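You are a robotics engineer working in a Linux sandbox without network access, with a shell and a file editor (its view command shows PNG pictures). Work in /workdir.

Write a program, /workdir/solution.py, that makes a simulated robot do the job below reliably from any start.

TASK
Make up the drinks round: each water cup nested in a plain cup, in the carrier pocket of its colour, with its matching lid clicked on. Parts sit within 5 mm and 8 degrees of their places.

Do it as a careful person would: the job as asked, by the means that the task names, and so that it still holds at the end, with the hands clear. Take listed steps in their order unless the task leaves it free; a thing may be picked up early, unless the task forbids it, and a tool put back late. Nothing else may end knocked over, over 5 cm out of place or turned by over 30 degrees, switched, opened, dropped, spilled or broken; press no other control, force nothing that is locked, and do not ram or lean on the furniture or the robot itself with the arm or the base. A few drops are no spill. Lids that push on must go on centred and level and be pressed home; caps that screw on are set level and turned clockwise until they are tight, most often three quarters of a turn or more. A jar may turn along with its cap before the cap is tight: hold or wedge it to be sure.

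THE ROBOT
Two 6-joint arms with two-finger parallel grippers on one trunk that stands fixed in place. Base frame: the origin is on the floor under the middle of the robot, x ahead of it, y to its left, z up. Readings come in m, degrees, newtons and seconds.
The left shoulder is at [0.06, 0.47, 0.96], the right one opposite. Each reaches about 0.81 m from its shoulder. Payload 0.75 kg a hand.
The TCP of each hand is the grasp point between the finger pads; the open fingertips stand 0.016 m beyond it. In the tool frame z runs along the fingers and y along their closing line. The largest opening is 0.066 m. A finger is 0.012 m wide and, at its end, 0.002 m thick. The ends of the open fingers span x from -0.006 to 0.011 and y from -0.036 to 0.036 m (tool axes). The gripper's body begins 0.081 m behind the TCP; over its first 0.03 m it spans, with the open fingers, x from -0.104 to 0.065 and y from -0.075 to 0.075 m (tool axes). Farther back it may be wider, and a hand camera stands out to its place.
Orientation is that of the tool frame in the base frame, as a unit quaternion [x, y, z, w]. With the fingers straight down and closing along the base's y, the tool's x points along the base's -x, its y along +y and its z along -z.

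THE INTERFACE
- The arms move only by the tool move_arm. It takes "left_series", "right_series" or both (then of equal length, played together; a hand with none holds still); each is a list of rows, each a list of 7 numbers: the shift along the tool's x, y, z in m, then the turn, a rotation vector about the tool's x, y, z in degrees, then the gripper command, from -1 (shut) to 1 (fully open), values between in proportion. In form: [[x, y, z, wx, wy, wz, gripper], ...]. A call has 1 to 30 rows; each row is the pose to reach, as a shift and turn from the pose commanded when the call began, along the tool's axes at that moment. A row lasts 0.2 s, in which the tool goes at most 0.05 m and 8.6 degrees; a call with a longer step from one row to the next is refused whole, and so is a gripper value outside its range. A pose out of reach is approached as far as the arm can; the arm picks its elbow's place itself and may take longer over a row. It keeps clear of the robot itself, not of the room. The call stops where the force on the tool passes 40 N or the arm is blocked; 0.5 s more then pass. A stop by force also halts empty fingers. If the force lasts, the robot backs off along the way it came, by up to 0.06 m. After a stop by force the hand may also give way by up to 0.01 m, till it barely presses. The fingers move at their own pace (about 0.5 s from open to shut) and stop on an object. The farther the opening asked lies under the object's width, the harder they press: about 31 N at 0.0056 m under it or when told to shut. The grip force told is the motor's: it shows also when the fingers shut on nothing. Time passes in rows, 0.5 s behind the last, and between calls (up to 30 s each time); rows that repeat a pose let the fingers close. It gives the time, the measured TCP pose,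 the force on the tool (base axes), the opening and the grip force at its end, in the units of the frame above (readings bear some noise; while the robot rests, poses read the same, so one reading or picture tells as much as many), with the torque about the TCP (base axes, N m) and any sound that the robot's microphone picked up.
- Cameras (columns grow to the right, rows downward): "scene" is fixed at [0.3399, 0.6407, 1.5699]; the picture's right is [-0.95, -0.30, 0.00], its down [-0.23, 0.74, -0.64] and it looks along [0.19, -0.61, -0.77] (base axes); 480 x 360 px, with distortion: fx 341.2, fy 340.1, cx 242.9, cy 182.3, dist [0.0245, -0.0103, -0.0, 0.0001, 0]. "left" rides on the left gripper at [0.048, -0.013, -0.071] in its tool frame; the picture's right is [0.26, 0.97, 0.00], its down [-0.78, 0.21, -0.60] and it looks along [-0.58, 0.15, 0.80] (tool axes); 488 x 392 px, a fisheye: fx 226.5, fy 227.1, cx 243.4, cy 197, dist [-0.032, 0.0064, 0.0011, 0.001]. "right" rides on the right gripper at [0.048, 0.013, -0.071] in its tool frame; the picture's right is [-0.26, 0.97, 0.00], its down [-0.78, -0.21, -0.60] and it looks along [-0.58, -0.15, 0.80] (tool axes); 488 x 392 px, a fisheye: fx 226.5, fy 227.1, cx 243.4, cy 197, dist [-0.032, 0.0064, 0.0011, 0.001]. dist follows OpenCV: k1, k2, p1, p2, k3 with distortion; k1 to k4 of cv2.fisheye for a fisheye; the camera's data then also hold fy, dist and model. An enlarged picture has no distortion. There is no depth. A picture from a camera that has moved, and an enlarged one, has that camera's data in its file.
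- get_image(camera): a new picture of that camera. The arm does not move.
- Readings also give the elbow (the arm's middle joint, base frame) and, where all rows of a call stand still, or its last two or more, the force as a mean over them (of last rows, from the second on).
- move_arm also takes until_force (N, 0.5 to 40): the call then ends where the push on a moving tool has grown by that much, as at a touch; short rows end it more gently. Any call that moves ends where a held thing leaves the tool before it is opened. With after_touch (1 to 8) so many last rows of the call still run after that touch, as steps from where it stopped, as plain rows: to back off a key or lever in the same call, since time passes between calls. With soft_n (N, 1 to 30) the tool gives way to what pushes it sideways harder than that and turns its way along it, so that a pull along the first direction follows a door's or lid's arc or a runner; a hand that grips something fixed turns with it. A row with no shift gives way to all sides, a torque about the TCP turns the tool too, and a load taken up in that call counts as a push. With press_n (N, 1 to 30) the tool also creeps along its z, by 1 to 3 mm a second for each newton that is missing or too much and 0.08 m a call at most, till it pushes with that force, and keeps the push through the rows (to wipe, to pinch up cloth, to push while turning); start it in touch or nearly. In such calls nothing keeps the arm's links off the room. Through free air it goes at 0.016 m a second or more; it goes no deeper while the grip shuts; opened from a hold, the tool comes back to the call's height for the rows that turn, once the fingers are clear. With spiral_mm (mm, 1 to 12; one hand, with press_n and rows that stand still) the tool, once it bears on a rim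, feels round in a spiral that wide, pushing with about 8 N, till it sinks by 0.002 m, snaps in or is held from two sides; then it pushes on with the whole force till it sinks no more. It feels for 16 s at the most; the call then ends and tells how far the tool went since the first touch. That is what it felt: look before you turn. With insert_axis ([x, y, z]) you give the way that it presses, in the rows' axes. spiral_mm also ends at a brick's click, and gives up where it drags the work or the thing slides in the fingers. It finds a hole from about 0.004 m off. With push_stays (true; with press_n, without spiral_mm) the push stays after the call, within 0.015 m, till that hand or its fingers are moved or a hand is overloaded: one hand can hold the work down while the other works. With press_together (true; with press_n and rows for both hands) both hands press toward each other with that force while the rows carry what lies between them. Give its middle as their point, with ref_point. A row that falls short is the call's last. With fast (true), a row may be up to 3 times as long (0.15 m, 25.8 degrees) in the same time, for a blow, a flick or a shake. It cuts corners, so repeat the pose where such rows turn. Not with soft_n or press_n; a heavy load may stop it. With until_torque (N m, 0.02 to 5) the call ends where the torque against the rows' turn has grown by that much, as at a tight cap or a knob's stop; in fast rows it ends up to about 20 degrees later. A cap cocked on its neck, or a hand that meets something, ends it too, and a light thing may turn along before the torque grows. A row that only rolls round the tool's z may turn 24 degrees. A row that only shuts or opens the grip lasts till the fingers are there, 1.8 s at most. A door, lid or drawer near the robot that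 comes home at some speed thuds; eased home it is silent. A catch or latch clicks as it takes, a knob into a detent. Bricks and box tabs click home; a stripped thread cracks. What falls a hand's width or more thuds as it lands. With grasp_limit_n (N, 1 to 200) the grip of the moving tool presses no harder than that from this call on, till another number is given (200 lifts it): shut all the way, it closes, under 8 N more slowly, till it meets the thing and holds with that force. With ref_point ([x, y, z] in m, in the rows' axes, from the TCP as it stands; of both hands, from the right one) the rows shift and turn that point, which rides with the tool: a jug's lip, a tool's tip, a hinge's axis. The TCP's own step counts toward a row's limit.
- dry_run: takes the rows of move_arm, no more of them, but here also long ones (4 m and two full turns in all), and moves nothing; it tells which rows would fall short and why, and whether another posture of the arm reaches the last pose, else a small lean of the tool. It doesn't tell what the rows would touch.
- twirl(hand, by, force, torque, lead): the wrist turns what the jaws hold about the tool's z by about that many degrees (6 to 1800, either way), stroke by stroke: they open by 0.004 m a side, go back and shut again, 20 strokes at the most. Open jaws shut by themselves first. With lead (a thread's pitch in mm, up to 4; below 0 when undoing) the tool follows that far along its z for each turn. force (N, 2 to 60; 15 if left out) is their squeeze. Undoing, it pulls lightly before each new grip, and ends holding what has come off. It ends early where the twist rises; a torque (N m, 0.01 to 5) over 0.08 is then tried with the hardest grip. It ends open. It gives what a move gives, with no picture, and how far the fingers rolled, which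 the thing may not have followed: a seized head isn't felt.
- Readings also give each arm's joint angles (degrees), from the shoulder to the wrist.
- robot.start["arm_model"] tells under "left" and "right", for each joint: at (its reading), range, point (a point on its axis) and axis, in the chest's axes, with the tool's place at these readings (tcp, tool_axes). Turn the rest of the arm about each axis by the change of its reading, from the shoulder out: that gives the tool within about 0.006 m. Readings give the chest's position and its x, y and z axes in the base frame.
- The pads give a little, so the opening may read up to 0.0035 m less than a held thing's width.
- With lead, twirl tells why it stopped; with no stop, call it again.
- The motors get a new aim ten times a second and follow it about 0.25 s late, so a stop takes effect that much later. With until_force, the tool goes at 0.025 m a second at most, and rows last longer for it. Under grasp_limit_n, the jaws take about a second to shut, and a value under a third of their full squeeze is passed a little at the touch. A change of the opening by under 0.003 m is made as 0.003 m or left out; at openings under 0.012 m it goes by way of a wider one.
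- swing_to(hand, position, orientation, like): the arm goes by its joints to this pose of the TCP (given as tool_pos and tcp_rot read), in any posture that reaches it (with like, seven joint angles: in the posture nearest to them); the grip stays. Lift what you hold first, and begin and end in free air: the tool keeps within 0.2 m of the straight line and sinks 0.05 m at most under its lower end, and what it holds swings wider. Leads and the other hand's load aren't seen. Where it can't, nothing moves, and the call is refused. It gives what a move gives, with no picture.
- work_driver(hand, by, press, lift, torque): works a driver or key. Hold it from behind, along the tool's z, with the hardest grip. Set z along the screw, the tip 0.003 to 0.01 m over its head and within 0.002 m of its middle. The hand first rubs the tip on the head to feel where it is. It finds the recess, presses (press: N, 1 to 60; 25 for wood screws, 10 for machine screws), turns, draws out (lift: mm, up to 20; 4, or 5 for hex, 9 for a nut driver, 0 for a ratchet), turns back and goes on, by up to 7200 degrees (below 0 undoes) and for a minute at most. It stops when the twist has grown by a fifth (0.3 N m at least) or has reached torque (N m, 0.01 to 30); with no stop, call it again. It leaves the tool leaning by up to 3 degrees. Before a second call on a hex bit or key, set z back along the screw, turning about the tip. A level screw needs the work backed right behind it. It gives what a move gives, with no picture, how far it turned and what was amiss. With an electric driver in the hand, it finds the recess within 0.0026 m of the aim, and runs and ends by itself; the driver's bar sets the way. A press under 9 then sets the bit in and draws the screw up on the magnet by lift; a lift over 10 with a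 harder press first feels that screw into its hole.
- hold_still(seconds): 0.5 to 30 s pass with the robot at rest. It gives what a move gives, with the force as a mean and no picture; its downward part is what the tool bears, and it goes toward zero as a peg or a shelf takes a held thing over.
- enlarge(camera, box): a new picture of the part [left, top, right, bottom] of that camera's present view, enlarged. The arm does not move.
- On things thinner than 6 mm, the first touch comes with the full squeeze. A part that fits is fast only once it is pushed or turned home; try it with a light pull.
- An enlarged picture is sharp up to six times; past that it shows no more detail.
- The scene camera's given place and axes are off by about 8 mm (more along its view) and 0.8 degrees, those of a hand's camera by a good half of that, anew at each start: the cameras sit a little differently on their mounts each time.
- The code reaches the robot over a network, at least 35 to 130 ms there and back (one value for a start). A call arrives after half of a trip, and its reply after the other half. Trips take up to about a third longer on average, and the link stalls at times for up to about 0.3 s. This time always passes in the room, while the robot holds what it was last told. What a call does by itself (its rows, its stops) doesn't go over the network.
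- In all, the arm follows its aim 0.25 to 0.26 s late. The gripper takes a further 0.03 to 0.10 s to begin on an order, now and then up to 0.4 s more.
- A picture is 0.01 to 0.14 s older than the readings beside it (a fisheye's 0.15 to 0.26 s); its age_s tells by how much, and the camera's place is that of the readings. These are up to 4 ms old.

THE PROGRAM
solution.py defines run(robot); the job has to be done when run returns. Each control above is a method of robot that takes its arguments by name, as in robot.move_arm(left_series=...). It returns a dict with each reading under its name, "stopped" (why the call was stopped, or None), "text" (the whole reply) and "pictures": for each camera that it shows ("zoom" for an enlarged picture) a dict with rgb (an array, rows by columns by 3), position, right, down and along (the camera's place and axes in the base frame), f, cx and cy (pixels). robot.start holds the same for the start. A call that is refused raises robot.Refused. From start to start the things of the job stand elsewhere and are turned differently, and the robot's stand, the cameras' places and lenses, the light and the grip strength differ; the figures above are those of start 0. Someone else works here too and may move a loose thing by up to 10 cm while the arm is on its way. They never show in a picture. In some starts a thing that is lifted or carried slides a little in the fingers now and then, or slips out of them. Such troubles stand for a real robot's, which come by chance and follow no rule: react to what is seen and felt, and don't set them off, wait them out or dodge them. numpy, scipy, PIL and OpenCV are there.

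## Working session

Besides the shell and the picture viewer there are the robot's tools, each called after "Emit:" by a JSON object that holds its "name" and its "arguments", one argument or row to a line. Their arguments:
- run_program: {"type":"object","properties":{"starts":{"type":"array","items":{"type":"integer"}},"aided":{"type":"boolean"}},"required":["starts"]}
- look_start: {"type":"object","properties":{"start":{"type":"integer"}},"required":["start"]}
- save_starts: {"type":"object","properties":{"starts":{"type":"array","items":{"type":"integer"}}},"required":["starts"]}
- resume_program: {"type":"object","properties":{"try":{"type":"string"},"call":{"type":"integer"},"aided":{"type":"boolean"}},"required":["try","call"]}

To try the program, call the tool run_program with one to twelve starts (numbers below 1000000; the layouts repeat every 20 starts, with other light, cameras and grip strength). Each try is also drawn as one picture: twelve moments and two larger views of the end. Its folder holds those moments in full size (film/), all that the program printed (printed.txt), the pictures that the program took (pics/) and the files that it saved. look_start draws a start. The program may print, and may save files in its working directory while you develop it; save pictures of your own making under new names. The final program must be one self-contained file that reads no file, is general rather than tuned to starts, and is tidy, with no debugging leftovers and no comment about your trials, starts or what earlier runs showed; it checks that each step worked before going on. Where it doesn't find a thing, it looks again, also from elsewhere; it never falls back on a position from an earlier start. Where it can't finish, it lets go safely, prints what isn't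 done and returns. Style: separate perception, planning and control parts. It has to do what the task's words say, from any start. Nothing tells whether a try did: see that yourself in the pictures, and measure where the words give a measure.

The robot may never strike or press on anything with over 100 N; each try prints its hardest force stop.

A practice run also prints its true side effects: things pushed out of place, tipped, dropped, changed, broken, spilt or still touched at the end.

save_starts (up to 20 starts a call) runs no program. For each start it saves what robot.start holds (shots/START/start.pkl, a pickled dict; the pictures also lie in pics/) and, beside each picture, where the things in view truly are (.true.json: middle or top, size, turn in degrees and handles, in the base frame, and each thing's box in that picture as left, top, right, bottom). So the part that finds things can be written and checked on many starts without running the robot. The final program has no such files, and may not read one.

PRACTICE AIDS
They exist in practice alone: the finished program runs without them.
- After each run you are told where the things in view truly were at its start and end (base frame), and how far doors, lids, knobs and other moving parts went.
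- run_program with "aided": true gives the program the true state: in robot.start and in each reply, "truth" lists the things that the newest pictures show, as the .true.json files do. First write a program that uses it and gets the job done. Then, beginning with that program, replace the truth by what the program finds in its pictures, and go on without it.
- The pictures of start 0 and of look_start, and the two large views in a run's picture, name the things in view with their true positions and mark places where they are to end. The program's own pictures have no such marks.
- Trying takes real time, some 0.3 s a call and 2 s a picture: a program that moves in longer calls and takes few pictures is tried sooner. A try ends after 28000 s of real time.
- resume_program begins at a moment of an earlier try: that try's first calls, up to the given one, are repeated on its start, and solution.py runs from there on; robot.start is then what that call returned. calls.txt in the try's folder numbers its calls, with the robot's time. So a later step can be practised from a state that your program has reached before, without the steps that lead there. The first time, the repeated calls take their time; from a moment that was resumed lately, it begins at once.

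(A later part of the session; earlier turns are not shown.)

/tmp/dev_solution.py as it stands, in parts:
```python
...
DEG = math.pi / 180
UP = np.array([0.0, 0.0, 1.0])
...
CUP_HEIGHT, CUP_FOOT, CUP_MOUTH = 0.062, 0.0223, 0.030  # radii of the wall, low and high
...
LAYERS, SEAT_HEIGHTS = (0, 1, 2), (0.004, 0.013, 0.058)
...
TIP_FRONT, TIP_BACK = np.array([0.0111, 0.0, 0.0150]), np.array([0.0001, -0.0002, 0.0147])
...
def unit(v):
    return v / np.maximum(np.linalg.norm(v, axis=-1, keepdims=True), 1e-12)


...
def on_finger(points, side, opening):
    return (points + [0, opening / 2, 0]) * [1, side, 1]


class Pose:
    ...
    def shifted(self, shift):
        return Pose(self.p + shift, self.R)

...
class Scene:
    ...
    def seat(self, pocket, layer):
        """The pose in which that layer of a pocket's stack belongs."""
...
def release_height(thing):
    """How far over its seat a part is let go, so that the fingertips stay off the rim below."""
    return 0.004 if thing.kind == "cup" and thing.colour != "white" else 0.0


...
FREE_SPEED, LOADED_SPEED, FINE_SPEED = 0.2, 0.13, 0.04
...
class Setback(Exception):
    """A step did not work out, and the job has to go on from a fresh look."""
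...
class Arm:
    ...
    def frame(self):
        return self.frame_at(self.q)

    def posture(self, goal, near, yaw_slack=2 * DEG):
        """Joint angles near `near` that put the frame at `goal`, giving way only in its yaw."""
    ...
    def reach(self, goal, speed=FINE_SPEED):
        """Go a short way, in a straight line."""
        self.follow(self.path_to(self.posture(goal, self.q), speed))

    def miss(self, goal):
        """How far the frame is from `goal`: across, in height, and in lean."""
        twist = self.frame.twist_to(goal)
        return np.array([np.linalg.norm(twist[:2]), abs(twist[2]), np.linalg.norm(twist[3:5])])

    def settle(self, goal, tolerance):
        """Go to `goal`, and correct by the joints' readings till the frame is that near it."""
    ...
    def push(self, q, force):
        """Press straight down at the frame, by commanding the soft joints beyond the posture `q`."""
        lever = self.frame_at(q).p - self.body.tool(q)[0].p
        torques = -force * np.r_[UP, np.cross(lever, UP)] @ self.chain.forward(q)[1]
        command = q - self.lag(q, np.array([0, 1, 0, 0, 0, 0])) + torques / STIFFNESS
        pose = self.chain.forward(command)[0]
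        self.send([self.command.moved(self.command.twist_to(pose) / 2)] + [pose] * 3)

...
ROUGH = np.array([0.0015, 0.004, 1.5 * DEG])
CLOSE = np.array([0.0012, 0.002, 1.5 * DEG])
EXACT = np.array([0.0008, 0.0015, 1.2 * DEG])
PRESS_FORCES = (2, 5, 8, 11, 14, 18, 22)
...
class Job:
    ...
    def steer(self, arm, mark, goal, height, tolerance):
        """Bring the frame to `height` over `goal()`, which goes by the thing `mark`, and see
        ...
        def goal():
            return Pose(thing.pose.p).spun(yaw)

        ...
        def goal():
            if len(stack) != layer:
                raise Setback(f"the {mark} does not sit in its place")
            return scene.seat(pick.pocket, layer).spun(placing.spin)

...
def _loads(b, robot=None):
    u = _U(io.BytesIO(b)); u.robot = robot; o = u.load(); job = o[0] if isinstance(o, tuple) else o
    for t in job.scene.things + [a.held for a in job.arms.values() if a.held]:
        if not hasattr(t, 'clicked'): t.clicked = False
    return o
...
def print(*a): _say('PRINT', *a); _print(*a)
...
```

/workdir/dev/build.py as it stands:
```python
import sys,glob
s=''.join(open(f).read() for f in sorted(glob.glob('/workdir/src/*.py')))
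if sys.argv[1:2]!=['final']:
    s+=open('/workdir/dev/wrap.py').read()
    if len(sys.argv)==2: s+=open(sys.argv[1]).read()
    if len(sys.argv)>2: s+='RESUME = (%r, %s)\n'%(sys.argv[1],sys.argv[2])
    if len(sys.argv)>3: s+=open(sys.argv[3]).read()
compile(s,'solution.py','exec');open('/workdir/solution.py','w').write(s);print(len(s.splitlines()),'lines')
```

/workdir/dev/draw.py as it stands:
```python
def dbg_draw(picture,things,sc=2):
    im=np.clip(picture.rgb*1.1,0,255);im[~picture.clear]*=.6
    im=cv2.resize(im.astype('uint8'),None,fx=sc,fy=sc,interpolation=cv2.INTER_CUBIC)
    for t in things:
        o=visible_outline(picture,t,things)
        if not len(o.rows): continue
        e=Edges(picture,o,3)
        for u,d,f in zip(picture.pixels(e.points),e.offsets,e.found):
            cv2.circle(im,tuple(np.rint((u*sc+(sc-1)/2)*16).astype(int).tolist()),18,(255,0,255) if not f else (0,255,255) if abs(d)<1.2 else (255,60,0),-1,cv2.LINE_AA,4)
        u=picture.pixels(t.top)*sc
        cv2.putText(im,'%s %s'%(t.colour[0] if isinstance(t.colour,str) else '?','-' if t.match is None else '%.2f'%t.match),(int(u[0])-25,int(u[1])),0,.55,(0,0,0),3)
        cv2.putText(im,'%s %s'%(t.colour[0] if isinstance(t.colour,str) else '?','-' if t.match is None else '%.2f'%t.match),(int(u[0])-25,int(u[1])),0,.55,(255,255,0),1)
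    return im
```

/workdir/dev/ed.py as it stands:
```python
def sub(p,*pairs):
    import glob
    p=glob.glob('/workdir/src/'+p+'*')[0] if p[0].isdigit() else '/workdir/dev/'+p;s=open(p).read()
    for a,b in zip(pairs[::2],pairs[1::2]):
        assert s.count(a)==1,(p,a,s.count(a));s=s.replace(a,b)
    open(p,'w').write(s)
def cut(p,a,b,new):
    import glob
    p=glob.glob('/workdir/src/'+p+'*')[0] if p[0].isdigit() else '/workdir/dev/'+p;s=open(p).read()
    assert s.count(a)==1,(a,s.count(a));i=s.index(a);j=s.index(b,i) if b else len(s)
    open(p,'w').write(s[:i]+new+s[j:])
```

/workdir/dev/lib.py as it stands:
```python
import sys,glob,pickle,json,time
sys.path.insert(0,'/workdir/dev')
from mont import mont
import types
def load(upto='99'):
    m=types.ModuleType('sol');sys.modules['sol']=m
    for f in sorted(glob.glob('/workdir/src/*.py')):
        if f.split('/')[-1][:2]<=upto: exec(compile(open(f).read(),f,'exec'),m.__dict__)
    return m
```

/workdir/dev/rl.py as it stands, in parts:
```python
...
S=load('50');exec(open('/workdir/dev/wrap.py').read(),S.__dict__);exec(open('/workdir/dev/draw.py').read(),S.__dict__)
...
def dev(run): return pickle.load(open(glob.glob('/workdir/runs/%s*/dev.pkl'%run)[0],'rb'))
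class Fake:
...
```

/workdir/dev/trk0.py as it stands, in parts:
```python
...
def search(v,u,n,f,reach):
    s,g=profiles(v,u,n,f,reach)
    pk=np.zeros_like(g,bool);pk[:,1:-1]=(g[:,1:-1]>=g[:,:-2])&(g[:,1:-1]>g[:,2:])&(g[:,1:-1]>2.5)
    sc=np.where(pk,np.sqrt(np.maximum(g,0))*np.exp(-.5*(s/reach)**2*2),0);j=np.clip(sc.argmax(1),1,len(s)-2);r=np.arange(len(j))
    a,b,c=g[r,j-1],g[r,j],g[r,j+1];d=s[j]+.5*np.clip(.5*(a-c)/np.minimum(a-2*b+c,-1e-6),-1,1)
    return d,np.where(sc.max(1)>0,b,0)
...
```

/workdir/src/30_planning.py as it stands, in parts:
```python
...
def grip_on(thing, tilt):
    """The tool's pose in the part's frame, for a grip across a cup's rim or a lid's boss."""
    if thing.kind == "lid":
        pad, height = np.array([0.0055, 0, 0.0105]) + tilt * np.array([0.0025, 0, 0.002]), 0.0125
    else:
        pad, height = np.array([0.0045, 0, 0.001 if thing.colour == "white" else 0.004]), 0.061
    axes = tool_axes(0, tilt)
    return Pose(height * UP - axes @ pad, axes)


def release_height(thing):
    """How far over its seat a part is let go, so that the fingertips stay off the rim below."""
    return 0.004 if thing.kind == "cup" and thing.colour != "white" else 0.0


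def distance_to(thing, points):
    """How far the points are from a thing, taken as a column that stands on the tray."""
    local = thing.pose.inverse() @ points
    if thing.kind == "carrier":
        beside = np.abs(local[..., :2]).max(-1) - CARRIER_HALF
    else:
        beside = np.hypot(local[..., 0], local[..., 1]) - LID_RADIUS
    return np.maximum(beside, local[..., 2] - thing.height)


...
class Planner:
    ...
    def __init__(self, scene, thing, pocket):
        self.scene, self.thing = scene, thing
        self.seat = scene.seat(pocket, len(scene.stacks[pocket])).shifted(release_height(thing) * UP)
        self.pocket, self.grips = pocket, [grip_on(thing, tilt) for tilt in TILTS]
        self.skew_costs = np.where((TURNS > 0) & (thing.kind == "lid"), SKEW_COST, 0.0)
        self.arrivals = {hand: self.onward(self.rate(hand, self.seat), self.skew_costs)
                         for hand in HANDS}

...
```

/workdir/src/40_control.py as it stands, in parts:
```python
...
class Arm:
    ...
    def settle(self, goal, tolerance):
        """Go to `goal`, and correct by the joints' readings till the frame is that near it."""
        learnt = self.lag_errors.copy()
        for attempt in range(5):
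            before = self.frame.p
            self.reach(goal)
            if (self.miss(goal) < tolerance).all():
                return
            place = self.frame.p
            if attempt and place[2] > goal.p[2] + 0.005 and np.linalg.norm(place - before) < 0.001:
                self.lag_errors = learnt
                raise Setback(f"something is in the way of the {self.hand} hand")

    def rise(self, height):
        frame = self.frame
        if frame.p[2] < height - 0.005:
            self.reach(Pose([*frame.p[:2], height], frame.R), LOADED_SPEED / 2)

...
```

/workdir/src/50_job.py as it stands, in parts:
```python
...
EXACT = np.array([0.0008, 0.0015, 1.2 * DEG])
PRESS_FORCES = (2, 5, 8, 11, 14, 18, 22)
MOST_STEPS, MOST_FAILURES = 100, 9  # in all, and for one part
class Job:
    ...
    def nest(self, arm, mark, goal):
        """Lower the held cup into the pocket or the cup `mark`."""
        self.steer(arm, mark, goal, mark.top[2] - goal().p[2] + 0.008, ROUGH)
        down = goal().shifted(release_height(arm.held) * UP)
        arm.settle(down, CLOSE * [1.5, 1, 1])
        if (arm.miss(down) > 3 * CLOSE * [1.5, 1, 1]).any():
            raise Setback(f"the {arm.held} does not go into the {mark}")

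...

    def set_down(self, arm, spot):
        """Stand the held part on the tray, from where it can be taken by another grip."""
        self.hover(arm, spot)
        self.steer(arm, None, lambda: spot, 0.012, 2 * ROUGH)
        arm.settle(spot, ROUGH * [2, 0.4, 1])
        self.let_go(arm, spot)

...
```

```bash
cd /workdir; python3 - <<'EOF'
import glob,re,numpy as np
E=[]
for run in sorted(glob.glob('runs/015_*')+glob.glob('runs/016_*')+glob.glob('runs/020_*')):
    for l in open(run+'/log.txt'):
        if l.startswith('TAKE'): cur=' '.join(l.split()[1:5]); ph='take'
        if l.startswith(' DELIVER'): ph='del'
        m=re.search(r'steered.* q \[(.*?)\]',l)
        if m: q=np.array(m[1].split(),float); E.append((q[2],run[5:],cur,ph))
e=np.array([x[0] for x in E]); print(len(e),np.percentile(e,[0,1,2,5,10,25,50]))
for x in sorted(E)[:12]: print(x)
EOF
cd dev; python3 - <<'EOF'
from rl import *
D=dev('020_start41'); j=S._loads(D['looks'][5]['state'],Fake(D['looks'][5])); print([a.chain.zeros/DEG for a in j.arms.values()], j.arms['left'].chain.limits.T/DEG)
EOF
grep -v "stops so far" ../runs/020_start41/log.txt | grep -A60 "TAKE right green lid" | grep -v ODD| cut -c1-175 | head -56
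```

```text
1213 [33.3   40.66  42.848 47.06  50.    58.5   78.3  ]
(np.float64(33.3), '020_start40', 'left blue lid [421.', 'del')
(np.float64(34.2), '015_start12', 'right green water cup', 'del')
(np.float64(34.6), '015_start19', 'right green water cup', 'del')
(np.float64(35.9), '016_start27', 'right plain cup [561.4', 'take')
(np.float64(37.2), '016_start27', 'right plain cup [561.4', 'take')
(np.float64(37.5), '020_start32', 'right green water cup', 'del')
(np.float64(38.4), '015_start11', 'right green lid [', 'del')
(np.float64(38.5), '020_start24', 'right blue water cup', 'del')
(np.float64(38.7), '015_start0', 'left blue lid [421.7', 'del')
(np.float64(39.3), '016_start28', 'left plain cup [557.5', 'del')
(np.float64(39.7), '016_start35', 'right red lid [', 'del')
(np.float64(40.6), '016_start29', 'left plain cup [321.9', 'del')
[array([ -0. , -11.2,  11.2,   0. ,   0. ,  -0.1]), array([ -0. , -11.2,  11.2,   0. ,   0. ,  -0.1])] [[-175. -104.    2. -175. -105. -175.]
 [ 175.   70.  178.  175.  126.  175.]]
TAKE right green lid [ 370.8 -177.7  754.6] pocket 1 tilt 32 cost 3.6
   #282 r move n20 err [ 0.4  1.8 -1.4] [ 0.3 -0.2  0.4] want [11.96, -25.94, 49.38, -39.08, -3.63, 107.82] miss [0.12, -0.02, 0.28, 0.01, -0.62, 0.06] F [8.4, 10.4, -3.1]
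  #283 LOOK92 r t475 [-0.9 -0.4  0.8] [-0.  -0.1  0. ]  C:95 gl:100 yl:89 
   #284 r move n14 err [-0.9  1.   0.3] [0.4 0.1 0. ] want [-0.05, 11.48, 2.86, -6.69, -10.28, 11.7] miss [-0.04, -0.22, 0.12, 0.55, -0.14, -0.45] F [-0.2, 1.5, 5.0]
  #285 LOOK93 r t480 [-0.4 -0.2 -0.3] [-0.1 -0.1 -0. ]  C:100 gl:100 
  steered z0.779 [-1.3  0.7  0.1] [ 0.3  0.1 -0.2] q [ 58.   28.9 107.6 -44.7  49.4 118.1]
   #286 r move n6 err [1.5 1.1 1.1] [ 0.3 -0.4  0.1] want [0.03, 3.6, -0.19, -2.61, -2.26, 3.44] miss [-0.02, -0.2, -0.01, 0.08, -0.35, -0.0] F [-5.7, -7.9, 5.2]
   #287 r move n1 err [ 0.9  0.3 -0.2] [ 0.  -0.1  0.1] want [0.02, 0.18, 0.04, -0.12, 0.3, -0.03] miss [-0.01, 0.07, -0.1, -0.08, -0.13, -0.02] F [-3.0, -4.5, 3.6]
  #288 LOOK94 r t484 [0.  0.  0.1] [-0. -0.  0.]  gl:100 
  steered z0.755 [ 1.   0.3 -0.1] [ 0.  -0.1  0.1] q [ 58.   32.5 107.4 -47.4  47.  121.5]
   #289 fingers 0.040 -> 0.0505 force 8.9 drift [-0.1  0.6 -0.4]
   #290 r move n11 err [ 0.2  0.1 -0.4] [ 0.4 -0.   0.2] want [-0.0, -14.5, -3.56, 9.09, 13.59, -15.03] miss [-0.16, -0.11, 0.14, 0.26, -0.42, -0.37] F [-1.1, -1.1, -8.3]
  #291 LOOK95 r t489 [-0.2  0.3 -0.4] [-0.  -0.1  0.1] HELD 1.00 sq0.001 [1.3 0.8 0.4] [ 0.5 -0.3  0.4] C:94 yl:95 
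STEP at call 291
 DELIVER green lid
   #292 r move n19 err [-1.6 -0.9 -1.6] [ 0.2  0.5 -0.4] want [-5.65, 33.52, -59.03, 35.03, -8.01, -100.08] miss [-0.1, 0.05, 0.03, 0.08, 0.42, 0.28] F [-15.6, -19.7, -1.8]
  #293 LOOK96 r t495 [ 0.5 -0.1 -0.1] [ 0.1  0.1 -0. ] HELD 1.00 sq0.002 [-0.2  0.  -0. ] [ 0.1  0.1 -0.5] C:98 pc:91 gwc:91 bl:93 yl:97 
   #294 r move n6 err [-1.5  0.3 -3.1] [ 0.   0.4 -0.3] want [0.13, 1.05, 3.68, -0.05, -5.45, -0.72] miss [0.07, 0.1, 0.27, -0.23, 0.04, 0.48] F [3.9, 4.1, 4.5]
   #295 r move n1 err [0.8 0.7 2.1] [ 0.2  0.  -0.2] want [-0.07, -0.1, -0.27, 0.22, -0.04, -0.46] miss [0.04, 0.14, -0.68, 0.09, 0.58, 0.21] F [-2.5, -3.1, -7.0]
   #296 r move n1 err [-0.6  0.4  0.1] [-0.1  0.2  0.3] want [-0.04, -0.14, 0.68, -0.08, -0.58, -0.24] miss [0.01, 0.03, -0.16, 0.12, 0.35, -0.43] F [14.9, 20.9, -1.4]
  #297 LOOK97 r t500 [-0.1  0.   0.1] [ 0.1  0.  -0. ] HELD 1.00 sq0.004 [-0.1  0.   0.1] [ 0.  -0.   0.4] C:100 pc:84 bl:92 yl:83 
  steered z0.841 [-0.4  0.5  0.4] [-0.   0.3  0.7] q [52.2 52.5 48.5 -2.6 47.3  5. ]
   #298 r move n1 err [-0.4  0.4 -3.3] [0.2 0.4 0.1] want [0.06, 0.13, 0.66, -0.52, -1.05, 0.98] miss [-0.04, 0.43, -0.32, 0.35, 0.26, -0.31] F [5.6, 7.1, 3.8]
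   #299 r move n1 err [-0.8 -0.3 -2.8] [ 0.3  0.4 -0.2] want [0.04, -0.43, 0.32, -0.36, -0.26, 0.33] miss [-0.09, 0.28, -0.14, 0.26, 0.22, 0.05] F [14.3, 19.3, -1.6]
   #300 r move n1 err [-0.1 -0.4 -1.2] [0.  0.1 0.1] want [0.09, -0.28, 0.14, -0.26, -0.22, -0.04] miss [-0.07, 0.11, 0.0, 0.16, -0.03, -0.26] F [15.0, 21.2, -1.9]
   #301 push 2 [-1.2  0.4 -3.4] [0.2 0.4 0. ] F [-15.9   0.6   1.9] op 0.0502
   #302 push 5 [-1.7  0.5 -4.1] [0.1 0.6 0.1] F [3.6 0.8 6.7] op 0.0502
   #303 push 8 [-2.6  0.4 -5.1] [0.  0.8 0.1] F [-11.8  -0.1   7.3] op 0.0502
   #304 push 11 [-3.2  0.6 -6.5] [0.  0.9 0.3] F [-0.1  0.7 12. ] op 0.0502
   #305 r move n3 err [-1.6 -1.4 -0.8] [-0.1  0.5 -0.1] want [0.06, -0.61, -0.71, -0.34, 0.33, 0.58] miss [-0.08, -0.02, 0.02, -0.12, 0.46, 0.01] F [0.6, 0.1, -5.8]
   #306 r move n1 err [-0.7  1.5 -0.7] [ 0.1  0.1 -0.2] want [0.09, 0.02, -0.02, 0.09, -0.46, 0.04] miss [0.14, -0.11, 0.33, -0.1, -0.16, 0.39] F [6.7, 6.6, -0.6]
   #307 r move n1 err [0.3 1.  0.3] [ 0.2  0.2 -0.1] want [-0.14, 0.11, -0.33, 0.1, 0.16, -0.38] miss [0.07, 0.23, -0.57, 0.09, 0.52, 0.12] F [-14.8, -19.2, -0.1]
  #308 LOOK98 r t515 [ 0.  -0.2 -0.1] [-0.  -0.1 -0. ] HELD 0.98 sq0.005 [0.8 0.  0.6] [ 0.7 -3.1 -1.4] C:100 pc:43 bl:89 yl:78 
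   #309 r move n3 err [0.2 0.7 0.6] [0.3 0.1 0. ] want [-0.02, 2.69, -6.13, 0.21, 6.43, -2.0] miss [-0.04, 0.2, -0.55, 0.38, 0.49, -0.14] F [-16.0, -21.0, -0.9]
  #310 LOOK99 r t517 [-0.1  0.  -0.1] [-0. -0.  0.] HELD 1.00 sq0.010 [-0.1  0.1  0.1] [0.  0.  0.7] C:100 pc:49 bl:92 yl:82 
  steered z0.841 [-0.2  0.7  0.6] [0.3 0.1 0.7] q [52.2 55.6 41.6 -2.5 54.2  3.9]
   #311 r move n1 err [ 0.5 -1.2  2.3] [ 0.  -0.2  0.1] want [0.16, 0.16, 0.58, -0.87, -0.82, 1.11] miss [-0.15, -0.18, -0.02, 0.2, 0.0, -0.33] F [4.0, 4.3, 4.3]
   #312 r move n1 err [-0.5 -1.2 -0.1] [0.1 0.2 0.1] want [0.16, 0.18, 0.02, -0.22, -0.0, 0.38] miss [-0.17, 0.01, -0.05, 0.3, 0.18, -0.43] F [-11.5, -15.1, 0.9]
   #313 r move n1 err [-0.1 -1.3  0.2] [-0.  -0.   0.2] want [0.17, -0.01, 0.05, -0.3, -0.18, 0.42] miss [-0.15, -0.07, 0.11, 0.18, -0.07, -0.45] F [2.4, 2.2, -0.2]
   #314 r move n1 err [ 0.7 -0.   0.5] [-0.3 -0.3  0.1] want [0.15, 0.07, -0.12, -0.19, 0.07, 0.46] miss [0.07, -0.07, 0.14, -0.3, -0.33, 0.07] F [1.2, 0.8, 3.8]
   #315 push 2 [-1.4  0.7 -5. ] [0.1 0.6 0.1] F [3.5 0.2 4.4] op 0.0502
   #316 push 5 [-2.1  0.7 -7.3] [0.1 0.8 0.1] F [13.  -0.   6.7] op 0.0502
   #317 push 8 [-2.4  0.7 -7.9] [0.1 0.8 0.1] F [-1.1 -0.1  9. ] op 0.0502
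   #318 push 11 [-3.   1.1 -8.9] [0.1 1.  0.2] F [-1.1 -0.2 11.3] op 0.0502
   #319 push 14 [-4.3  1.  -9.6] [0.2 1.2 0. ] F [10.4  0.3 15.5] op 0.0502
   #320 r move n3 err [ 0.  -1.2  1.4] [ 0.   0.  -0.3] want [-0.09, -0.49, -1.25, 0.04, 0.81, -0.01] miss [-0.08, -0.01, -0.26, -0.09, 0.31, 0.21] F [12.7, 18.8, -2.3]
   #321 r move n1 err [-0.2 -0.1  0.3] [0.1 0.1 0. ] want [0.08, 0.01, 0.26, 0.09, -0.31, -0.2] miss [-0.04, 0.01, -0.1, 0.13, 0.15, -0.09] F [11.3, 14.1, 1.8]
  #322 LOOK100 r t532 [0.3 0.1 0.2] [-0. -0. -0.] HELD 0.98 sq0.006 [ 1.  -0.2  0.7] [-1.1 -6.2 -0.8] C:100 pc:83 bl:88 yl:85 
   #323 r move n6 err [3.8 0.2 8.5] [-0.1 -1.   0.1] want [-0.48, 12.12, -22.51, 1.94, 19.65, -1.82] miss [0.02, 1.29, -4.0, -0.02, 1.73, -0.1] F [-6.7, -7.1, 4.6]
   #324 r move n3 err [ 5.7 -0.4 25.5] [ 0.  -2.1  0. ] want [-0.03, -1.29, 4.0, 0.04, -1.72, 0.03] miss [-0.06, 0.57, -5.54, 0.07, 2.9, -0.11] F [-2.3, -3.9, 1.5]
   #325 r move n6 err [3.6 0.3 8.1] [ 0.  -1.2 -0.2] want [0.06, -0.57, 5.54, -0.07, -2.89, 0.1] miss [0.04, -0.36, -0.55, -0.06, -0.25, 0.29] F [7.9, 10.7, 10.9]
   #326 r move n3 err [3.9 0.4 7.6] [-0.1 -1.   0.1] want [-0.04, 0.36, 0.55, 0.06, 0.25, -0.28] miss [0.04, 1.1, -3.42, -0.03, 1.32, -0.12] F [1.0, 2.4, 8.8]
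   #327 r move n3 err [1.1 0.5 9.4] [-0.1 -0.4 -0.1] want [-0.04, -1.1, 3.42, 0.03, -1.32, 0.12] miss [0.09, 0.2, -2.11, -0.14, 1.5, 0.2] F [-4.8, -6.5, -3.0]
  #328 LOOK101 r t543 [-0.1  0.2 -0.5] [-0.   0.1  0.1] HELD 0.97 sq0.006 [ 1.6 -0.1  0.4] [ -0.  -11.6  -1.2] C:100 bl:94 yl:83 
   #329 r move n34 err [111.7  13.  113.6] [ -0.1 -29.8   2.1] want [-0.12, 16.8, 2.11, 0.24, 34.27, -1.21] miss [1.54, -17.49, 5.92, 0.15, -18.24, -0.63] F [-11.4, -15.6, -0.
PRINT Setback: the right arm was stopped: stopped in row 22 (right hand): the force on the tool passed its limit at 40 N (the readings are from after the stop); the commanded 
```

```bash
cd /workdir/dev; python3 - <<'EOF'
from ed import *
sub('30','0.001 if thing.colour == "white" else 0.004]','0.001 if thing.colour == "white" else 0.0065]',
 'scene.seat(pocket, len(scene.stacks[pocket])).shifted(release_height(thing) * UP)','scene.seat(pocket, len(scene.stacks[pocket]))')
cut('30','def release_height','def distance_to','''def release_height(cup, grip):
    """The height over its seat to which a cup is lowered.  A full cup jumps if it drops into the
    plain one, so it is set down firmly, as far as the fingertips stay off the rim below."""
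    if cup.colour == "white":
        return 0.0
    tips = min((grip @ on_finger(TIP_FRONT, side, cup.width))[2] for side in (-1, 1))
    return max(CUP_HEIGHT - SEAT_HEIGHTS[1] + 0.001 - tips, -0.0015)


''')
sub('40','''        learnt = self.lag_errors.copy()
        for attempt in range(5):
''','''        if self.posture(goal, self.q)[2] < self.chain.zeros[2] + 14 * DEG:
            raise Setback(f"the {self.hand} arm would be stretched too far")
        learnt = self.lag_errors.copy()
        for attempt in range(5):
''','''    def rise(self, height):''','''    def lower(self, goal):
        """Go the last few millimetres down to `goal`, or till the held part rests on something."""
        learnt = self.lag_errors.copy()
        for _ in range(3):
            self.reach(goal, FINE_SPEED / 3)
            if self.frame.p[2] < goal.p[2] + 0.0015:
                break
        self.lag_errors = learnt

    def rise(self, height):''')
cut('50','        down = goal().shifted(release_height','    def set_down','''        down = goal().shifted(release_height(arm.held, arm.grip) * UP)
        arm.settle(down.shifted(0.005 * UP), ROUGH * [1.2, 0.75, 1])
        arm.lower(down)
        if (arm.miss(down) > 3 * CLOSE * [1.5, 1, 1]).any():
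            raise Setback(f"the {arm.held} does not go into the {mark}")

    def press(self, arm, mark, goal):
        """Centre the held lid on the cup `mark`, and press harder and harder till it clicks."""
        clicks = arm.clicks
        outward = unit((goal().p - arm.chain.shoulder) * [1, 1, 0])  # a push draws the hand inward
        for forces in (PRESS_FORCES[:-1], PRESS_FORCES):
            self.steer(arm, mark, goal, 0.009, CLOSE)
            arm.settle(goal().shifted(0.0052 * UP + 0.001 * outward), EXACT)
            centred = arm.q
            for force in (*forces, 0):
                arm.push(centred, force)
                if arm.clicks > clicks:
                    arm.held.clicked = True
                    return
        raise Setback(f"the {arm.held} does not click")

''')
sub('50','PRESS_FORCES = (2, 5, 8, 11, 14, 18, 22)','PRESS_FORCES = (2, 5, 8, 11, 14, 18)')
EOF
python3 build.py
```

```text
1953 lines
```

Emit:
{"name": "run_program", "arguments": {
  "starts": [33,41,43,44,45,46,47,48,49,50,53,55],
  "aided": true
}}

```text
start 33: the program ran to its end; ended at 508 s after 283 calls; force stops 0; side effects: none; picture: runs/030_start33/film.png
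truly, at the start (base frame, m): cup carrier middle [0.49, 0.04, 0.771], turned -90.0 degrees; plain cup middle [0.549, 0.217, 0.786], turned -11.0 degrees; water cup middle [0.414, -0.289, 0.786], turned 127.0 degrees; plain cup middle [0.555, 0.354, 0.786], turned -116.0 degrees; water cup middle [0.43, -0.179, 0.786], turned -172.0 degrees; plain cup middle [0.424, 0.21, 0.786], turned 71.0 degrees; water cup middle [0.576, -0.274, 0.786], turned -50.0 degrees; plain cup middle [0.36, 0.306, 0.786], turned 127.0 degrees; water cup middle [0.544, -0.123, 0.786], turned 146.0 degrees; cup lid middle [0.337, -0.006, 0.763], turned -90.0 degrees; cup lid middle [0.322, 0.197, 0.763], turned -128.0 degrees; cup lid middle [0.324, -0.138, 0.763], turned -144.0 degrees; cup lid middle [0.337, 0.084, 0.763], turned -90.0 degrees; drinks tray middle [0.445, 0.04, 0.754], turned -90.0 degrees
truly, at the end (base frame, m): cup carrier middle [0.49, 0.041, 0.771], turned -89.0 degrees; plain cup middle [0.536, -0.003, 0.79], turned -27.0 degrees; water cup middle [0.534, 0.088, 0.803], turned 146.0 degrees; plain cup middle [0.534, 0.088, 0.79], turned -142.0 degrees; water cup middle [0.536, -0.003, 0.803], turned -171.0 degrees; plain cup middle [0.444, -0.005, 0.79], turned 54.0 degrees; water cup middle [0.442, 0.087, 0.802], turned -16.0 degrees; plain cup middle [0.442, 0.087, 0.79], turned 109.0 degrees; water cup middle [0.444, -0.005, 0.802], turned 162.0 degrees; cup lid middle [0.534, 0.088, 0.838], turned -91.0 degrees; cup lid middle [0.536, -0.003, 0.838], turned -90.0 degrees; cup lid middle [0.442, 0.087, 0.838], turned -90.0 degrees; cup lid middle [0.444, -0.005, 0.838], turned -89.0 degrees
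The round is made up.
calls 283 looks 90 robot time 508.0 wall 783

start 41: the program ran to its end; ended at 501 s after 288 calls; force stops 0; side effects: none; picture: runs/030_start41/film.png
truly, at the start (base frame, m): cup carrier middle [0.53, 0.013, 0.771], turned -89.0 degrees; plain cup middle [0.6, 0.162, 0.786], turned -15.0 degrees; water cup middle [0.39, -0.295, 0.786], turned 2.0 degrees; plain cup middle [0.512, 0.31, 0.786], turned 140.0 degrees; water cup middle [0.476, -0.211, 0.786], turned -72.0 degrees; plain cup middle [0.471, 0.184, 0.786], turned -161.0 degrees; water cup middle [0.544, -0.314, 0.786], turned -3.0 degrees; plain cup middle [0.396, 0.291, 0.786], turned 164.0 degrees; water cup middle [0.577, -0.144, 0.786], turned -84.0 degrees; cup lid middle [0.377, -0.034, 0.763], turned -89.0 degrees; cup lid middle [0.374, 0.146, 0.763], turned -89.0 degrees; cup lid middle [0.372, -0.178, 0.763], turned -165.0 degrees; cup lid middle [0.376, 0.056, 0.763], turned -89.0 degrees; drinks tray middle [0.485, 0.013, 0.754], turned -89.0 degrees
truly, at the end (base frame, m): cup carrier middle [0.529, 0.013, 0.771], turned -89.0 degrees; plain cup middle [0.574, 0.061, 0.79], turned -18.0 degrees; plain cup middle [0.483, 0.057, 0.79], turned 110.0 degrees; water cup middle [0.577, -0.033, 0.803], turned -63.0 degrees; plain cup middle [0.485, -0.035, 0.79], turned 179.0 degrees; water cup middle [0.483, 0.057, 0.802], turned 38.0 degrees; plain cup middle [0.577, -0.033, 0.79], turned 153.0 degrees; water cup middle [0.485, -0.035, 0.803], turned -73.0 degrees; cup lid middle [0.574, 0.061, 0.838], turned -89.0 degrees; cup lid middle [0.577, -0.033, 0.839], turned -88.0 degrees; cup lid middle [0.483, 0.057, 0.837], turned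 -89.0 degrees; cup lid middle [0.485, -0.035, 0.839], turned -88.0 degrees
The round is made up.
calls 288 looks 89 robot time 500.6 wall 789

start 43: the program ran to its end; ended at 563 s after 326 calls; force stops 0; side effects: none; picture: runs/030_start43/film.png
truly, at the start (base frame, m): cup carrier middle [0.532, -0.056, 0.771], turned -91.0 degrees; plain cup middle [0.616, 0.184, 0.786], turned 170.0 degrees; water cup middle [0.405, -0.352, 0.786], turned 26.0 degrees; plain cup middle [0.612, 0.278, 0.786], turned 62.0 degrees; water cup middle [0.469, -0.254, 0.786], turned 37.0 degrees; plain cup middle [0.498, 0.191, 0.786], turned 40.0 degrees; water cup middle [0.58, -0.367, 0.786], turned -64.0 degrees; plain cup middle [0.383, 0.27, 0.786], turned -35.0 degrees; water cup middle [0.603, -0.269, 0.786], turned -153.0 degrees; cup lid middle [0.378, -0.097, 0.763], turned -91.0 degrees; cup lid middle [0.382, 0.083, 0.763], turned -91.0 degrees; cup lid middle [0.375, -0.187, 0.763], turned -91.0 degrees; cup lid middle [0.38, -0.007, 0.763], turned -91.0 degrees; drinks tray middle [0.487, -0.055, 0.754], turned -91.0 degrees
truly, at the end (base frame, m): cup carrier middle [0.531, -0.056, 0.771], turned -91.0 degrees; plain cup middle [0.486, -0.009, 0.79], turned 150.0 degrees; water cup middle [0.577, -0.011, 0.803], turned 52.0 degrees; plain cup middle [0.577, -0.011, 0.79], turned 34.0 degrees; water cup middle [0.577, -0.104, 0.803], turned 43.0 degrees; plain cup middle [0.577, -0.104, 0.79], turned 7.0 degrees; water cup middle [0.486, -0.009, 0.803], turned -30.0 degrees; plain cup middle [0.485, -0.102, 0.79], turned -48.0 degrees; water cup middle [0.485, -0.102, 0.802], turned -138.0 degrees; cup lid middle [0.577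, -0.011, 0.838], turned -92.0 degrees; cup lid middle [0.577, -0.104, 0.839], turned -91.0 degrees; cup lid middle [0.486, -0.009, 0.838], turned -92.0 degrees; cup lid middle [0.485, -0.102, 0.837], turned -91.0 degrees
Setback: the plain cup has moved
The round is made up.
calls 326 looks 99 robot time 563.3 wall 877

start 44: the program ran to its end; ended at 560 s after 317 calls; force stops 0; side effects: none; picture: runs/030_start44/film.png
truly, at the start (base frame, m): cup carrier middle [0.548, 0.013, 0.771], turned -90.0 degrees; plain cup middle [0.604, 0.187, 0.786], turned 77.0 degrees; water cup middle [0.422, -0.262, 0.786], turned 173.0 degrees; plain cup middle [0.544, 0.291, 0.786], turned -124.0 degrees; water cup middle [0.457, -0.186, 0.786], turned -90.0 degrees; plain cup middle [0.484, 0.167, 0.786], turned 2.0 degrees; water cup middle [0.574, -0.319, 0.786], turned 125.0 degrees; plain cup middle [0.392, 0.344, 0.786], turned 50.0 degrees; water cup middle [0.631, -0.138, 0.786], turned -178.0 degrees; cup lid middle [0.395, -0.031, 0.763], turned -90.0 degrees; cup lid middle [0.386, 0.188, 0.763], turned -67.0 degrees; cup lid middle [0.394, -0.121, 0.763], turned -90.0 degrees; cup lid middle [0.395, 0.059, 0.763], turned -90.0 degrees; drinks tray middle [0.503, 0.013, 0.754], turned -90.0 degrees
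truly, at the end (base frame, m): cup carrier middle [0.548, 0.013, 0.771], turned -90.0 degrees; plain cup middle [0.594, 0.06, 0.79], turned 69.0 degrees; water cup middle [0.594, 0.06, 0.803], turned -165.0 degrees; plain cup middle [0.502, 0.06, 0.79], turned -147.0 degrees; water cup middle [0.594, -0.031, 0.803], turned -84.0 degrees; plain cup middle [0.501, -0.032, 0.79], turned -9.0 degrees; water cup middle [0.502, 0.06, 0.802], turned 159.0 degrees; plain cup middle [0.594, -0.031, 0.79], turned 24.0 degrees; water cup middle [0.501, -0.032, 0.802], turned -171.0 degrees; cup lid middle [0.594, 0.06, 0.838], turned -90.0 degrees; cup lid middle [0.594, -0.031, 0.838], turned -90.0 degrees; cup lid middle [0.502, 0.06, 0.837], turned -91.0 degrees; cup lid middle [0.501, -0.032, 0.838], turned -89.0 degrees
The round is made up.
calls 317 looks 96 robot time 560.0 wall 829

start 45: the program ran to its end; ended at 559 s after 328 calls; force stops 0; side effects: none; picture: runs/030_start45/film.png
truly, at the start (base frame, m): cup carrier middle [0.482, -0.073, 0.771], turned -92.0 degrees; plain cup middle [0.543, 0.145, 0.786], turned -75.0 degrees; water cup middle [0.332, -0.371, 0.786], turned -166.0 degrees; plain cup middle [0.423, 0.253, 0.786], turned 167.0 degrees; water cup middle [0.426, -0.334, 0.786], turned -39.0 degrees; plain cup middle [0.455, 0.148, 0.786], turned -107.0 degrees; water cup middle [0.54, -0.406, 0.786], turned -12.0 degrees; plain cup middle [0.34, 0.229, 0.786], turned 178.0 degrees; water cup middle [0.503, -0.226, 0.786], turned 93.0 degrees; cup lid middle [0.328, -0.113, 0.763], turned -92.0 degrees; cup lid middle [0.334, 0.067, 0.763], turned -92.0 degrees; cup lid middle [0.313, -0.278, 0.763], turned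 -92.0 degrees; cup lid middle [0.331, -0.023, 0.763], turned -92.0 degrees; drinks tray middle [0.437, -0.072, 0.754], turned -92.0 degrees
truly, at the end (base frame, m): cup carrier middle [0.482, -0.074, 0.771], turned -92.0 degrees; plain cup middle [0.53, -0.03, 0.79], turned -86.0 degrees; water cup middle [0.53, -0.03, 0.803], turned -140.0 degrees; plain cup middle [0.433, -0.119, 0.79], turned 136.0 degrees; water cup middle [0.527, -0.121, 0.804], turned -18.0 degrees; plain cup middle [0.436, -0.026, 0.79], turned -123.0 degrees; water cup middle [0.436, -0.026, 0.803], turned 39.0 degrees; plain cup middle [0.527, -0.121, 0.79], turned 146.0 degrees; water cup middle [0.433, -0.119, 0.801], turned 100.0 degrees; cup lid middle [0.53, -0.03, 0.838], turned -91.0 degrees; cup lid middle [0.527, -0.121, 0.839], turned -91.0 degrees; cup lid middle [0.436, -0.026, 0.839], turned -91.0 degrees; cup lid middle [0.433, -0.119, 0.837], turned -91.0 degrees
The round is made up.
calls 328 looks 102 robot time 559.1 wall 841

start 46: the program ran to its end; ended at 560 s after 330 calls; force stops 0; side effects: none; picture: runs/030_start46/film.png
truly, at the start (base frame, m): cup carrier middle [0.49, -0.069, 0.771], turned -89.0 degrees; plain cup middle [0.52, 0.08, 0.786], turned -142.0 degrees; water cup middle [0.404, -0.375, 0.786], turned -89.0 degrees; plain cup middle [0.477, 0.27, 0.786], turned -93.0 degrees; water cup middle [0.318, -0.367, 0.786], turned 80.0 degrees; plain cup middle [0.397, 0.13, 0.786], turned -89.0 degrees; water cup middle [0.582, -0.385, 0.786], turned -45.0 degrees; plain cup middle [0.31, 0.17, 0.786], turned 94.0 degrees; water cup middle [0.568, -0.258, 0.786], turned -124.0 degrees; cup lid middle [0.337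, -0.116, 0.763], turned -89.0 degrees; cup lid middle [0.335, 0.064, 0.763], turned -89.0 degrees; cup lid middle [0.424, -0.261, 0.763], turned 43.0 degrees; cup lid middle [0.336, -0.026, 0.763], turned -89.0 degrees; drinks tray middle [0.445, -0.07, 0.754], turned -89.0 degrees; drinks leaflet middle [0.726, -0.039, 0.883], turned -89.0 degrees
truly, at the end (base frame, m): cup carrier middle [0.489, -0.069, 0.771], turned -89.0 degrees; plain cup middle [0.442, -0.023, 0.79], turned -153.0 degrees; water cup middle [0.534, -0.023, 0.803], turned -60.0 degrees; plain cup middle [0.442, -0.116, 0.79], turned -130.0 degrees; water cup middle [0.535, -0.117, 0.802], turned 85.0 degrees; plain cup middle [0.535, -0.117, 0.79], turned -113.0 degrees; water cup middle [0.442, -0.023, 0.804], turned -7.0 degrees; plain cup middle [0.534, -0.023, 0.79], turned 66.0 degrees; water cup middle [0.442, -0.116, 0.803], turned -110.0 degrees; cup lid middle [0.534, -0.023, 0.838], turned -90.0 degrees; cup lid middle [0.535, -0.117, 0.838], turned -89.0 degrees; cup lid middle [0.442, -0.023, 0.839], turned -91.0 degrees; cup lid middle [0.442, -0.116, 0.838], turned -89.0 degrees
Setback: the fingers have missed the plain cup
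The round is made up.
calls 330 looks 100 robot time 559.5 wall 855

start 47: the program ran to its end; ended at 577 s after 319 calls; force stops 0; side effects: none; picture: runs/030_start47/film.png
truly, at the start (base frame, m): cup carrier middle [0.535, -0.115, 0.771], turned -91.0 degrees; plain cup middle [0.568, 0.085, 0.786], turned -91.0 degrees; water cup middle [0.43, -0.445, 0.786], turned 93.0 degrees; plain cup middle [0.593, 0.22, 0.786], turned -140.0 degrees; water cup middle [0.377, -0.346, 0.786], turned -26.0 degrees; plain cup middle [0.383, 0.104, 0.786], turned 11.0 degrees; water cup middle [0.533, -0.397, 0.786], turned -177.0 degrees; plain cup middle [0.389, 0.223, 0.786], turned -34.0 degrees; water cup middle [0.556, -0.283, 0.786], turned 80.0 degrees; cup lid middle [0.381, -0.158, 0.763], turned -91.0 degrees; cup lid middle [0.384, 0.022, 0.763], turned -91.0 degrees; cup lid middle [0.38, -0.248, 0.763], turned -91.0 degrees; cup lid middle [0.382, -0.068, 0.763], turned -91.0 degrees; drinks tray middle [0.49, -0.114, 0.754], turned -91.0 degrees
truly, at the end (base frame, m): cup carrier middle [0.535, -0.115, 0.771], turned -91.0 degrees; plain cup middle [0.579, -0.163, 0.79], turned -148.0 degrees; water cup middle [0.58, -0.07, 0.805], turned 127.0 degrees; plain cup middle [0.489, -0.068, 0.79], turned -165.0 degrees; water cup middle [0.579, -0.163, 0.803], turned -22.0 degrees; plain cup middle [0.58, -0.07, 0.79], turned -10.0 degrees; water cup middle [0.489, -0.068, 0.802], turned -147.0 degrees; plain cup middle [0.487, -0.161, 0.79], turned -60.0 degrees; water cup middle [0.487, -0.161, 0.802], turned 102.0 degrees; cup lid middle [0.58, -0.07, 0.841], turned -91.0 degrees; cup lid middle [0.579, -0.163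, 0.838], turned -91.0 degrees; cup lid middle [0.489, -0.068, 0.838], turned -91.0 degrees; cup lid middle [0.487, -0.161, 0.837], turned -91.0 degrees; drinks tray middle [0.49, -0.114, 0.754], turned -91.0 degrees
Setback: the plain cup has moved
The round is made up.
calls 319 looks 104 robot time 576.8 wall 802

start 48: the program ran to its end; ended at 561 s after 316 calls; force stops 0; side effects: none; picture: runs/030_start48/film.png
truly, at the start (base frame, m): cup carrier middle [0.532, -0.083, 0.771], turned -91.0 degrees; plain cup middle [0.589, 0.095, 0.786], turned 1.0 degrees; water cup middle [0.349, -0.354, 0.786], turned 106.0 degrees; plain cup middle [0.561, 0.235, 0.786], turned 75.0 degrees; water cup middle [0.517, -0.388, 0.786], turned -96.0 degrees; plain cup middle [0.446, 0.119, 0.786], turned -91.0 degrees; water cup middle [0.614, -0.384, 0.786], turned -63.0 degrees; plain cup middle [0.465, 0.239, 0.786], turned -42.0 degrees; water cup middle [0.612, -0.23, 0.786], turned -86.0 degrees; cup lid middle [0.378, -0.125, 0.763], turned -91.0 degrees; cup lid middle [0.382, 0.055, 0.763], turned -91.0 degrees; cup lid middle [0.377, -0.215, 0.763], turned -91.0 degrees; cup lid middle [0.38, -0.035, 0.763], turned -91.0 degrees; drinks tray middle [0.487, -0.082, 0.754], turned -91.0 degrees
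truly, at the end (base frame, m): cup carrier middle [0.532, -0.083, 0.771], turned -91.0 degrees; plain cup middle [0.486, -0.037, 0.79], turned -10.0 degrees; water cup middle [0.578, -0.038, 0.805], turned 119.0 degrees; plain cup middle [0.486, -0.128, 0.79], turned 45.0 degrees; water cup middle [0.576, -0.13, 0.803], turned -71.0 degrees; plain cup middle [0.578, -0.038, 0.79], turned -110.0 degrees; water cup middle [0.486, -0.037, 0.802], turned -28.0 degrees; plain cup middle [0.576, -0.13, 0.79], turned -71.0 degrees; water cup middle [0.486, -0.128, 0.804], turned -74.0 degrees; cup lid middle [0.578, -0.038, 0.841], turned -89.0 degrees; cup lid middle [0.576, -0.13, 0.838], turned -91.0 degrees; cup lid middle [0.486, -0.037, 0.838], turned -91.0 degrees; cup lid middle [0.486, -0.128, 0.84], turned -92.0 degrees
Setback: the left arm was stopped: stopped in row 8 (left hand): the held thing left the tool; the commanded pose is now the measured one
Setback: the right arm was stopped: stopped in row 12 (right hand): the held thing left the tool; the commanded pose is now the measured one
The round is made up.
calls 316 looks 102 robot time 561.1 wall 794

start 49: the program ran to its end; ended at 551 s after 327 calls; force stops 0; side effects: none; picture: runs/030_start49/film.png
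truly, at the start (base frame, m): cup carrier middle [0.496, 0.0, 0.771], turned -89.0 degrees; plain cup middle [0.556, 0.155, 0.786], turned 44.0 degrees; water cup middle [0.326, -0.249, 0.786], turned -165.0 degrees; plain cup middle [0.554, 0.301, 0.786], turned -19.0 degrees; water cup middle [0.409, -0.201, 0.786], turned -89.0 degrees; plain cup middle [0.422, 0.229, 0.786], turned 93.0 degrees; water cup middle [0.548, -0.278, 0.786], turned -16.0 degrees; plain cup middle [0.324, 0.304, 0.786], turned -147.0 degrees; water cup middle [0.506, -0.167, 0.786], turned -5.0 degrees; cup lid middle [0.343, -0.047, 0.763], turned -89.0 degrees; cup lid middle [0.34, 0.133, 0.763], turned -89.0 degrees; cup lid middle [0.345, -0.137, 0.763], turned -89.0 degrees; cup lid middle [0.342, 0.043, 0.763], turned -89.0 degrees; drinks tray middle [0.451, -0.001, 0.754], turned -89.0 degrees; drinks leaflet middle [0.76, 0.099, 0.883], turned -92.0 degrees
truly, at the end (base frame, m): cup carrier middle [0.496, 0.0, 0.771], turned -89.0 degrees; plain cup middle [0.543, -0.046, 0.79], turned 26.0 degrees; water cup middle [0.541, 0.047, 0.803], turned -149.0 degrees; plain cup middle [0.541, 0.047, 0.79], turned -41.0 degrees; water cup middle [0.543, -0.046, 0.803], turned -82.0 degrees; plain cup middle [0.449, 0.043, 0.79], turned 87.0 degrees; water cup middle [0.449, 0.043, 0.802], turned 15.0 degrees; plain cup middle [0.45, -0.047, 0.79], turned -169.0 degrees; water cup middle [0.45, -0.047, 0.802], turned 11.0 degrees; cup lid middle [0.541, 0.047, 0.838], turned -89.0 degrees; cup lid middle [0.543, -0.046, 0.838], turned -88.0 degrees; cup lid middle [0.449, 0.043, 0.838], turned -88.0 degrees; cup lid middle [0.45, -0.047, 0.837], turned -89.0 degrees
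The round is made up.
calls 327 looks 98 robot time 550.8 wall 796

start 50: the program ran to its end; ended at 655 s after 367 calls; force stops 0; side effects: none; picture: runs/030_start50/film.png
truly, at the start (base frame, m): cup carrier middle [0.586, -0.052, 0.771], turned -88.0 degrees; plain cup middle [0.617, 0.132, 0.786], turned -89.0 degrees; water cup middle [0.495, -0.341, 0.786], turned 129.0 degrees; plain cup middle [0.587, 0.279, 0.786], turned 46.0 degrees; water cup middle [0.54, -0.228, 0.786], turned 109.0 degrees; plain cup middle [0.523, 0.138, 0.786], turned -107.0 degrees; water cup middle [0.591, -0.35, 0.786], turned -116.0 degrees; plain cup middle [0.473, 0.285, 0.786], turned 90.0 degrees; water cup middle [0.654, -0.249, 0.786], turned -105.0 degrees; cup lid middle [0.435, -0.103, 0.763], turned -88.0 degrees; cup lid middle [0.415, 0.182, 0.763], turned -4.0 degrees; cup lid middle [0.439, -0.193, 0.763], turned -88.0 degrees; cup lid middle [0.432, -0.013, 0.763], turned -88.0 degrees; drinks tray middle [0.541, -0.054, 0.754], turned -88.0 degrees
truly, at the end (base frame, m): cup carrier middle [0.586, -0.052, 0.771], turned -88.0 degrees; plain cup middle [0.537, -0.008, 0.79], turned -103.0 degrees; water cup middle [0.63, -0.006, 0.803], turned 147.0 degrees; plain cup middle [0.541, -0.101, 0.79], turned 5.0 degrees; water cup middle [0.633, -0.096, 0.803], turned 111.0 degrees; plain cup middle [0.633, -0.096, 0.79], turned -141.0 degrees; water cup middle [0.537, -0.008, 0.802], turned -85.0 degrees; plain cup middle [0.63, -0.006, 0.79], turned 75.0 degrees; water cup middle [0.541, -0.101, 0.804], turned -87.0 degrees; cup lid middle [0.63, -0.006, 0.838], turned -87.0 degrees; cup lid middle [0.633, -0.096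, 0.838], turned -88.0 degrees; cup lid middle [0.537, -0.008, 0.838], turned -86.0 degrees; cup lid middle [0.541, -0.101, 0.839], turned -87.0 degrees
Setback: the fingers have missed the plain cup
Setback: the left arm was stopped: stopped in row 12 (left hand): the held thing left the tool; the commanded pose is now the measured one
The round is made up.
calls 367 looks 112 robot time 654.9 wall 943

start 53: the program ran to its end; ended at 510 s after 283 calls; force stops 0; side effects: none; picture: runs/030_start53/film.png
truly, at the start (base frame, m): cup carrier middle [0.49, 0.04, 0.771], turned -90.0 degrees; plain cup middle [0.549, 0.217, 0.786], turned -11.0 degrees; water cup middle [0.414, -0.289, 0.786], turned 127.0 degrees; plain cup middle [0.554, 0.354, 0.786], turned -116.0 degrees; water cup middle [0.43, -0.179, 0.786], turned -172.0 degrees; plain cup middle [0.424, 0.21, 0.786], turned 71.0 degrees; water cup middle [0.576, -0.274, 0.786], turned -50.0 degrees; plain cup middle [0.36, 0.306, 0.786], turned 127.0 degrees; water cup middle [0.544, -0.123, 0.786], turned 146.0 degrees; cup lid middle [0.337, -0.006, 0.763], turned -90.0 degrees; cup lid middle [0.322, 0.197, 0.763], turned -128.0 degrees; cup lid middle [0.324, -0.138, 0.763], turned -144.0 degrees; cup lid middle [0.337, 0.084, 0.763], turned -90.0 degrees; drinks tray middle [0.445, 0.04, 0.754], turned -90.0 degrees
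truly, at the end (base frame, m): cup carrier middle [0.49, 0.041, 0.771], turned -90.0 degrees; plain cup middle [0.443, -0.004, 0.79], turned -41.0 degrees; water cup middle [0.536, 0.087, 0.803], turned 151.0 degrees; plain cup middle [0.536, 0.087, 0.79], turned -136.0 degrees; water cup middle [0.536, -0.006, 0.806], turned -165.0 degrees; plain cup middle [0.536, -0.006, 0.79], turned 59.0 degrees; water cup middle [0.443, 0.088, 0.802], turned -18.0 degrees; plain cup middle [0.443, 0.088, 0.79], turned 108.0 degrees; water cup middle [0.443, -0.004, 0.802], turned 157.0 degrees; cup lid middle [0.536, 0.087, 0.839], turned -88.0 degrees; cup lid middle [0.536, -0.006, 0.841], turned -90.0 degrees; cup lid middle [0.443, 0.088, 0.837], turned -91.0 degrees; cup lid middle [0.443, -0.004, 0.838], turned -90.0 degrees
Setback: the plain cup has moved
The round is made up.
calls 283 looks 93 robot time 509.6 wall 744

start 55: the program ran to its end; ended at 690 s after 409 calls; force stops 0; side effects: none; picture: runs/030_start55/film.png
truly, at the start (base frame, m): cup carrier middle [0.487, -0.005, 0.771], turned -90.0 degrees; plain cup middle [0.563, 0.212, 0.786], turned -153.0 degrees; water cup middle [0.319, -0.22, 0.786], turned -91.0 degrees; plain cup middle [0.545, 0.338, 0.786], turned 149.0 degrees; water cup middle [0.42, -0.175, 0.786], turned -86.0 degrees; plain cup middle [0.326, 0.24, 0.786], turned -55.0 degrees; water cup middle [0.499, -0.3, 0.786], turned -118.0 degrees; plain cup middle [0.43, 0.302, 0.786], turned -145.0 degrees; water cup middle [0.563, -0.184, 0.786], turned 65.0 degrees; cup lid middle [0.325, -0.336, 0.763], turned -68.0 degrees; cup lid middle [0.335, 0.131, 0.763], turned -90.0 degrees; cup lid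 middle [0.324, -0.048, 0.763], turned -66.0 degrees; cup lid middle [0.334, 0.041, 0.763], turned -90.0 degrees; drinks tray middle [0.442, -0.005, 0.754], turned -90.0 degrees
truly, at the end (base frame, m): cup carrier middle [0.487, -0.005, 0.771], turned -90.0 degrees; plain cup middle [0.532, 0.042, 0.79], turned -163.0 degrees; water cup middle [0.532, 0.042, 0.803], turned -91.0 degrees; plain cup middle [0.441, 0.04, 0.79], turned 118.0 degrees; water cup middle [0.532, -0.052, 0.803], turned -81.0 degrees; plain cup middle [0.44, -0.052, 0.79], turned -66.0 degrees; water cup middle [0.441, 0.04, 0.802], turned -80.0 degrees; plain cup middle [0.532, -0.052, 0.79], turned -170.0 degrees; water cup middle [0.44, -0.052, 0.802], turned 78.0 degrees; cup lid middle [0.532, 0.042, 0.838], turned -90.0 degrees; cup lid middle [0.532, -0.052, 0.839], turned -87.0 degrees; cup lid middle [0.441, 0.04, 0.838], turned -90.0 degrees; cup lid middle [0.44, -0.052, 0.837], turned -90.0 degrees
Setback: the right hand does not come to rest over the red water cup
Setback: the red lid has moved
The round is made up.
calls 409 looks 118 robot time 689.7 wall 1026
```

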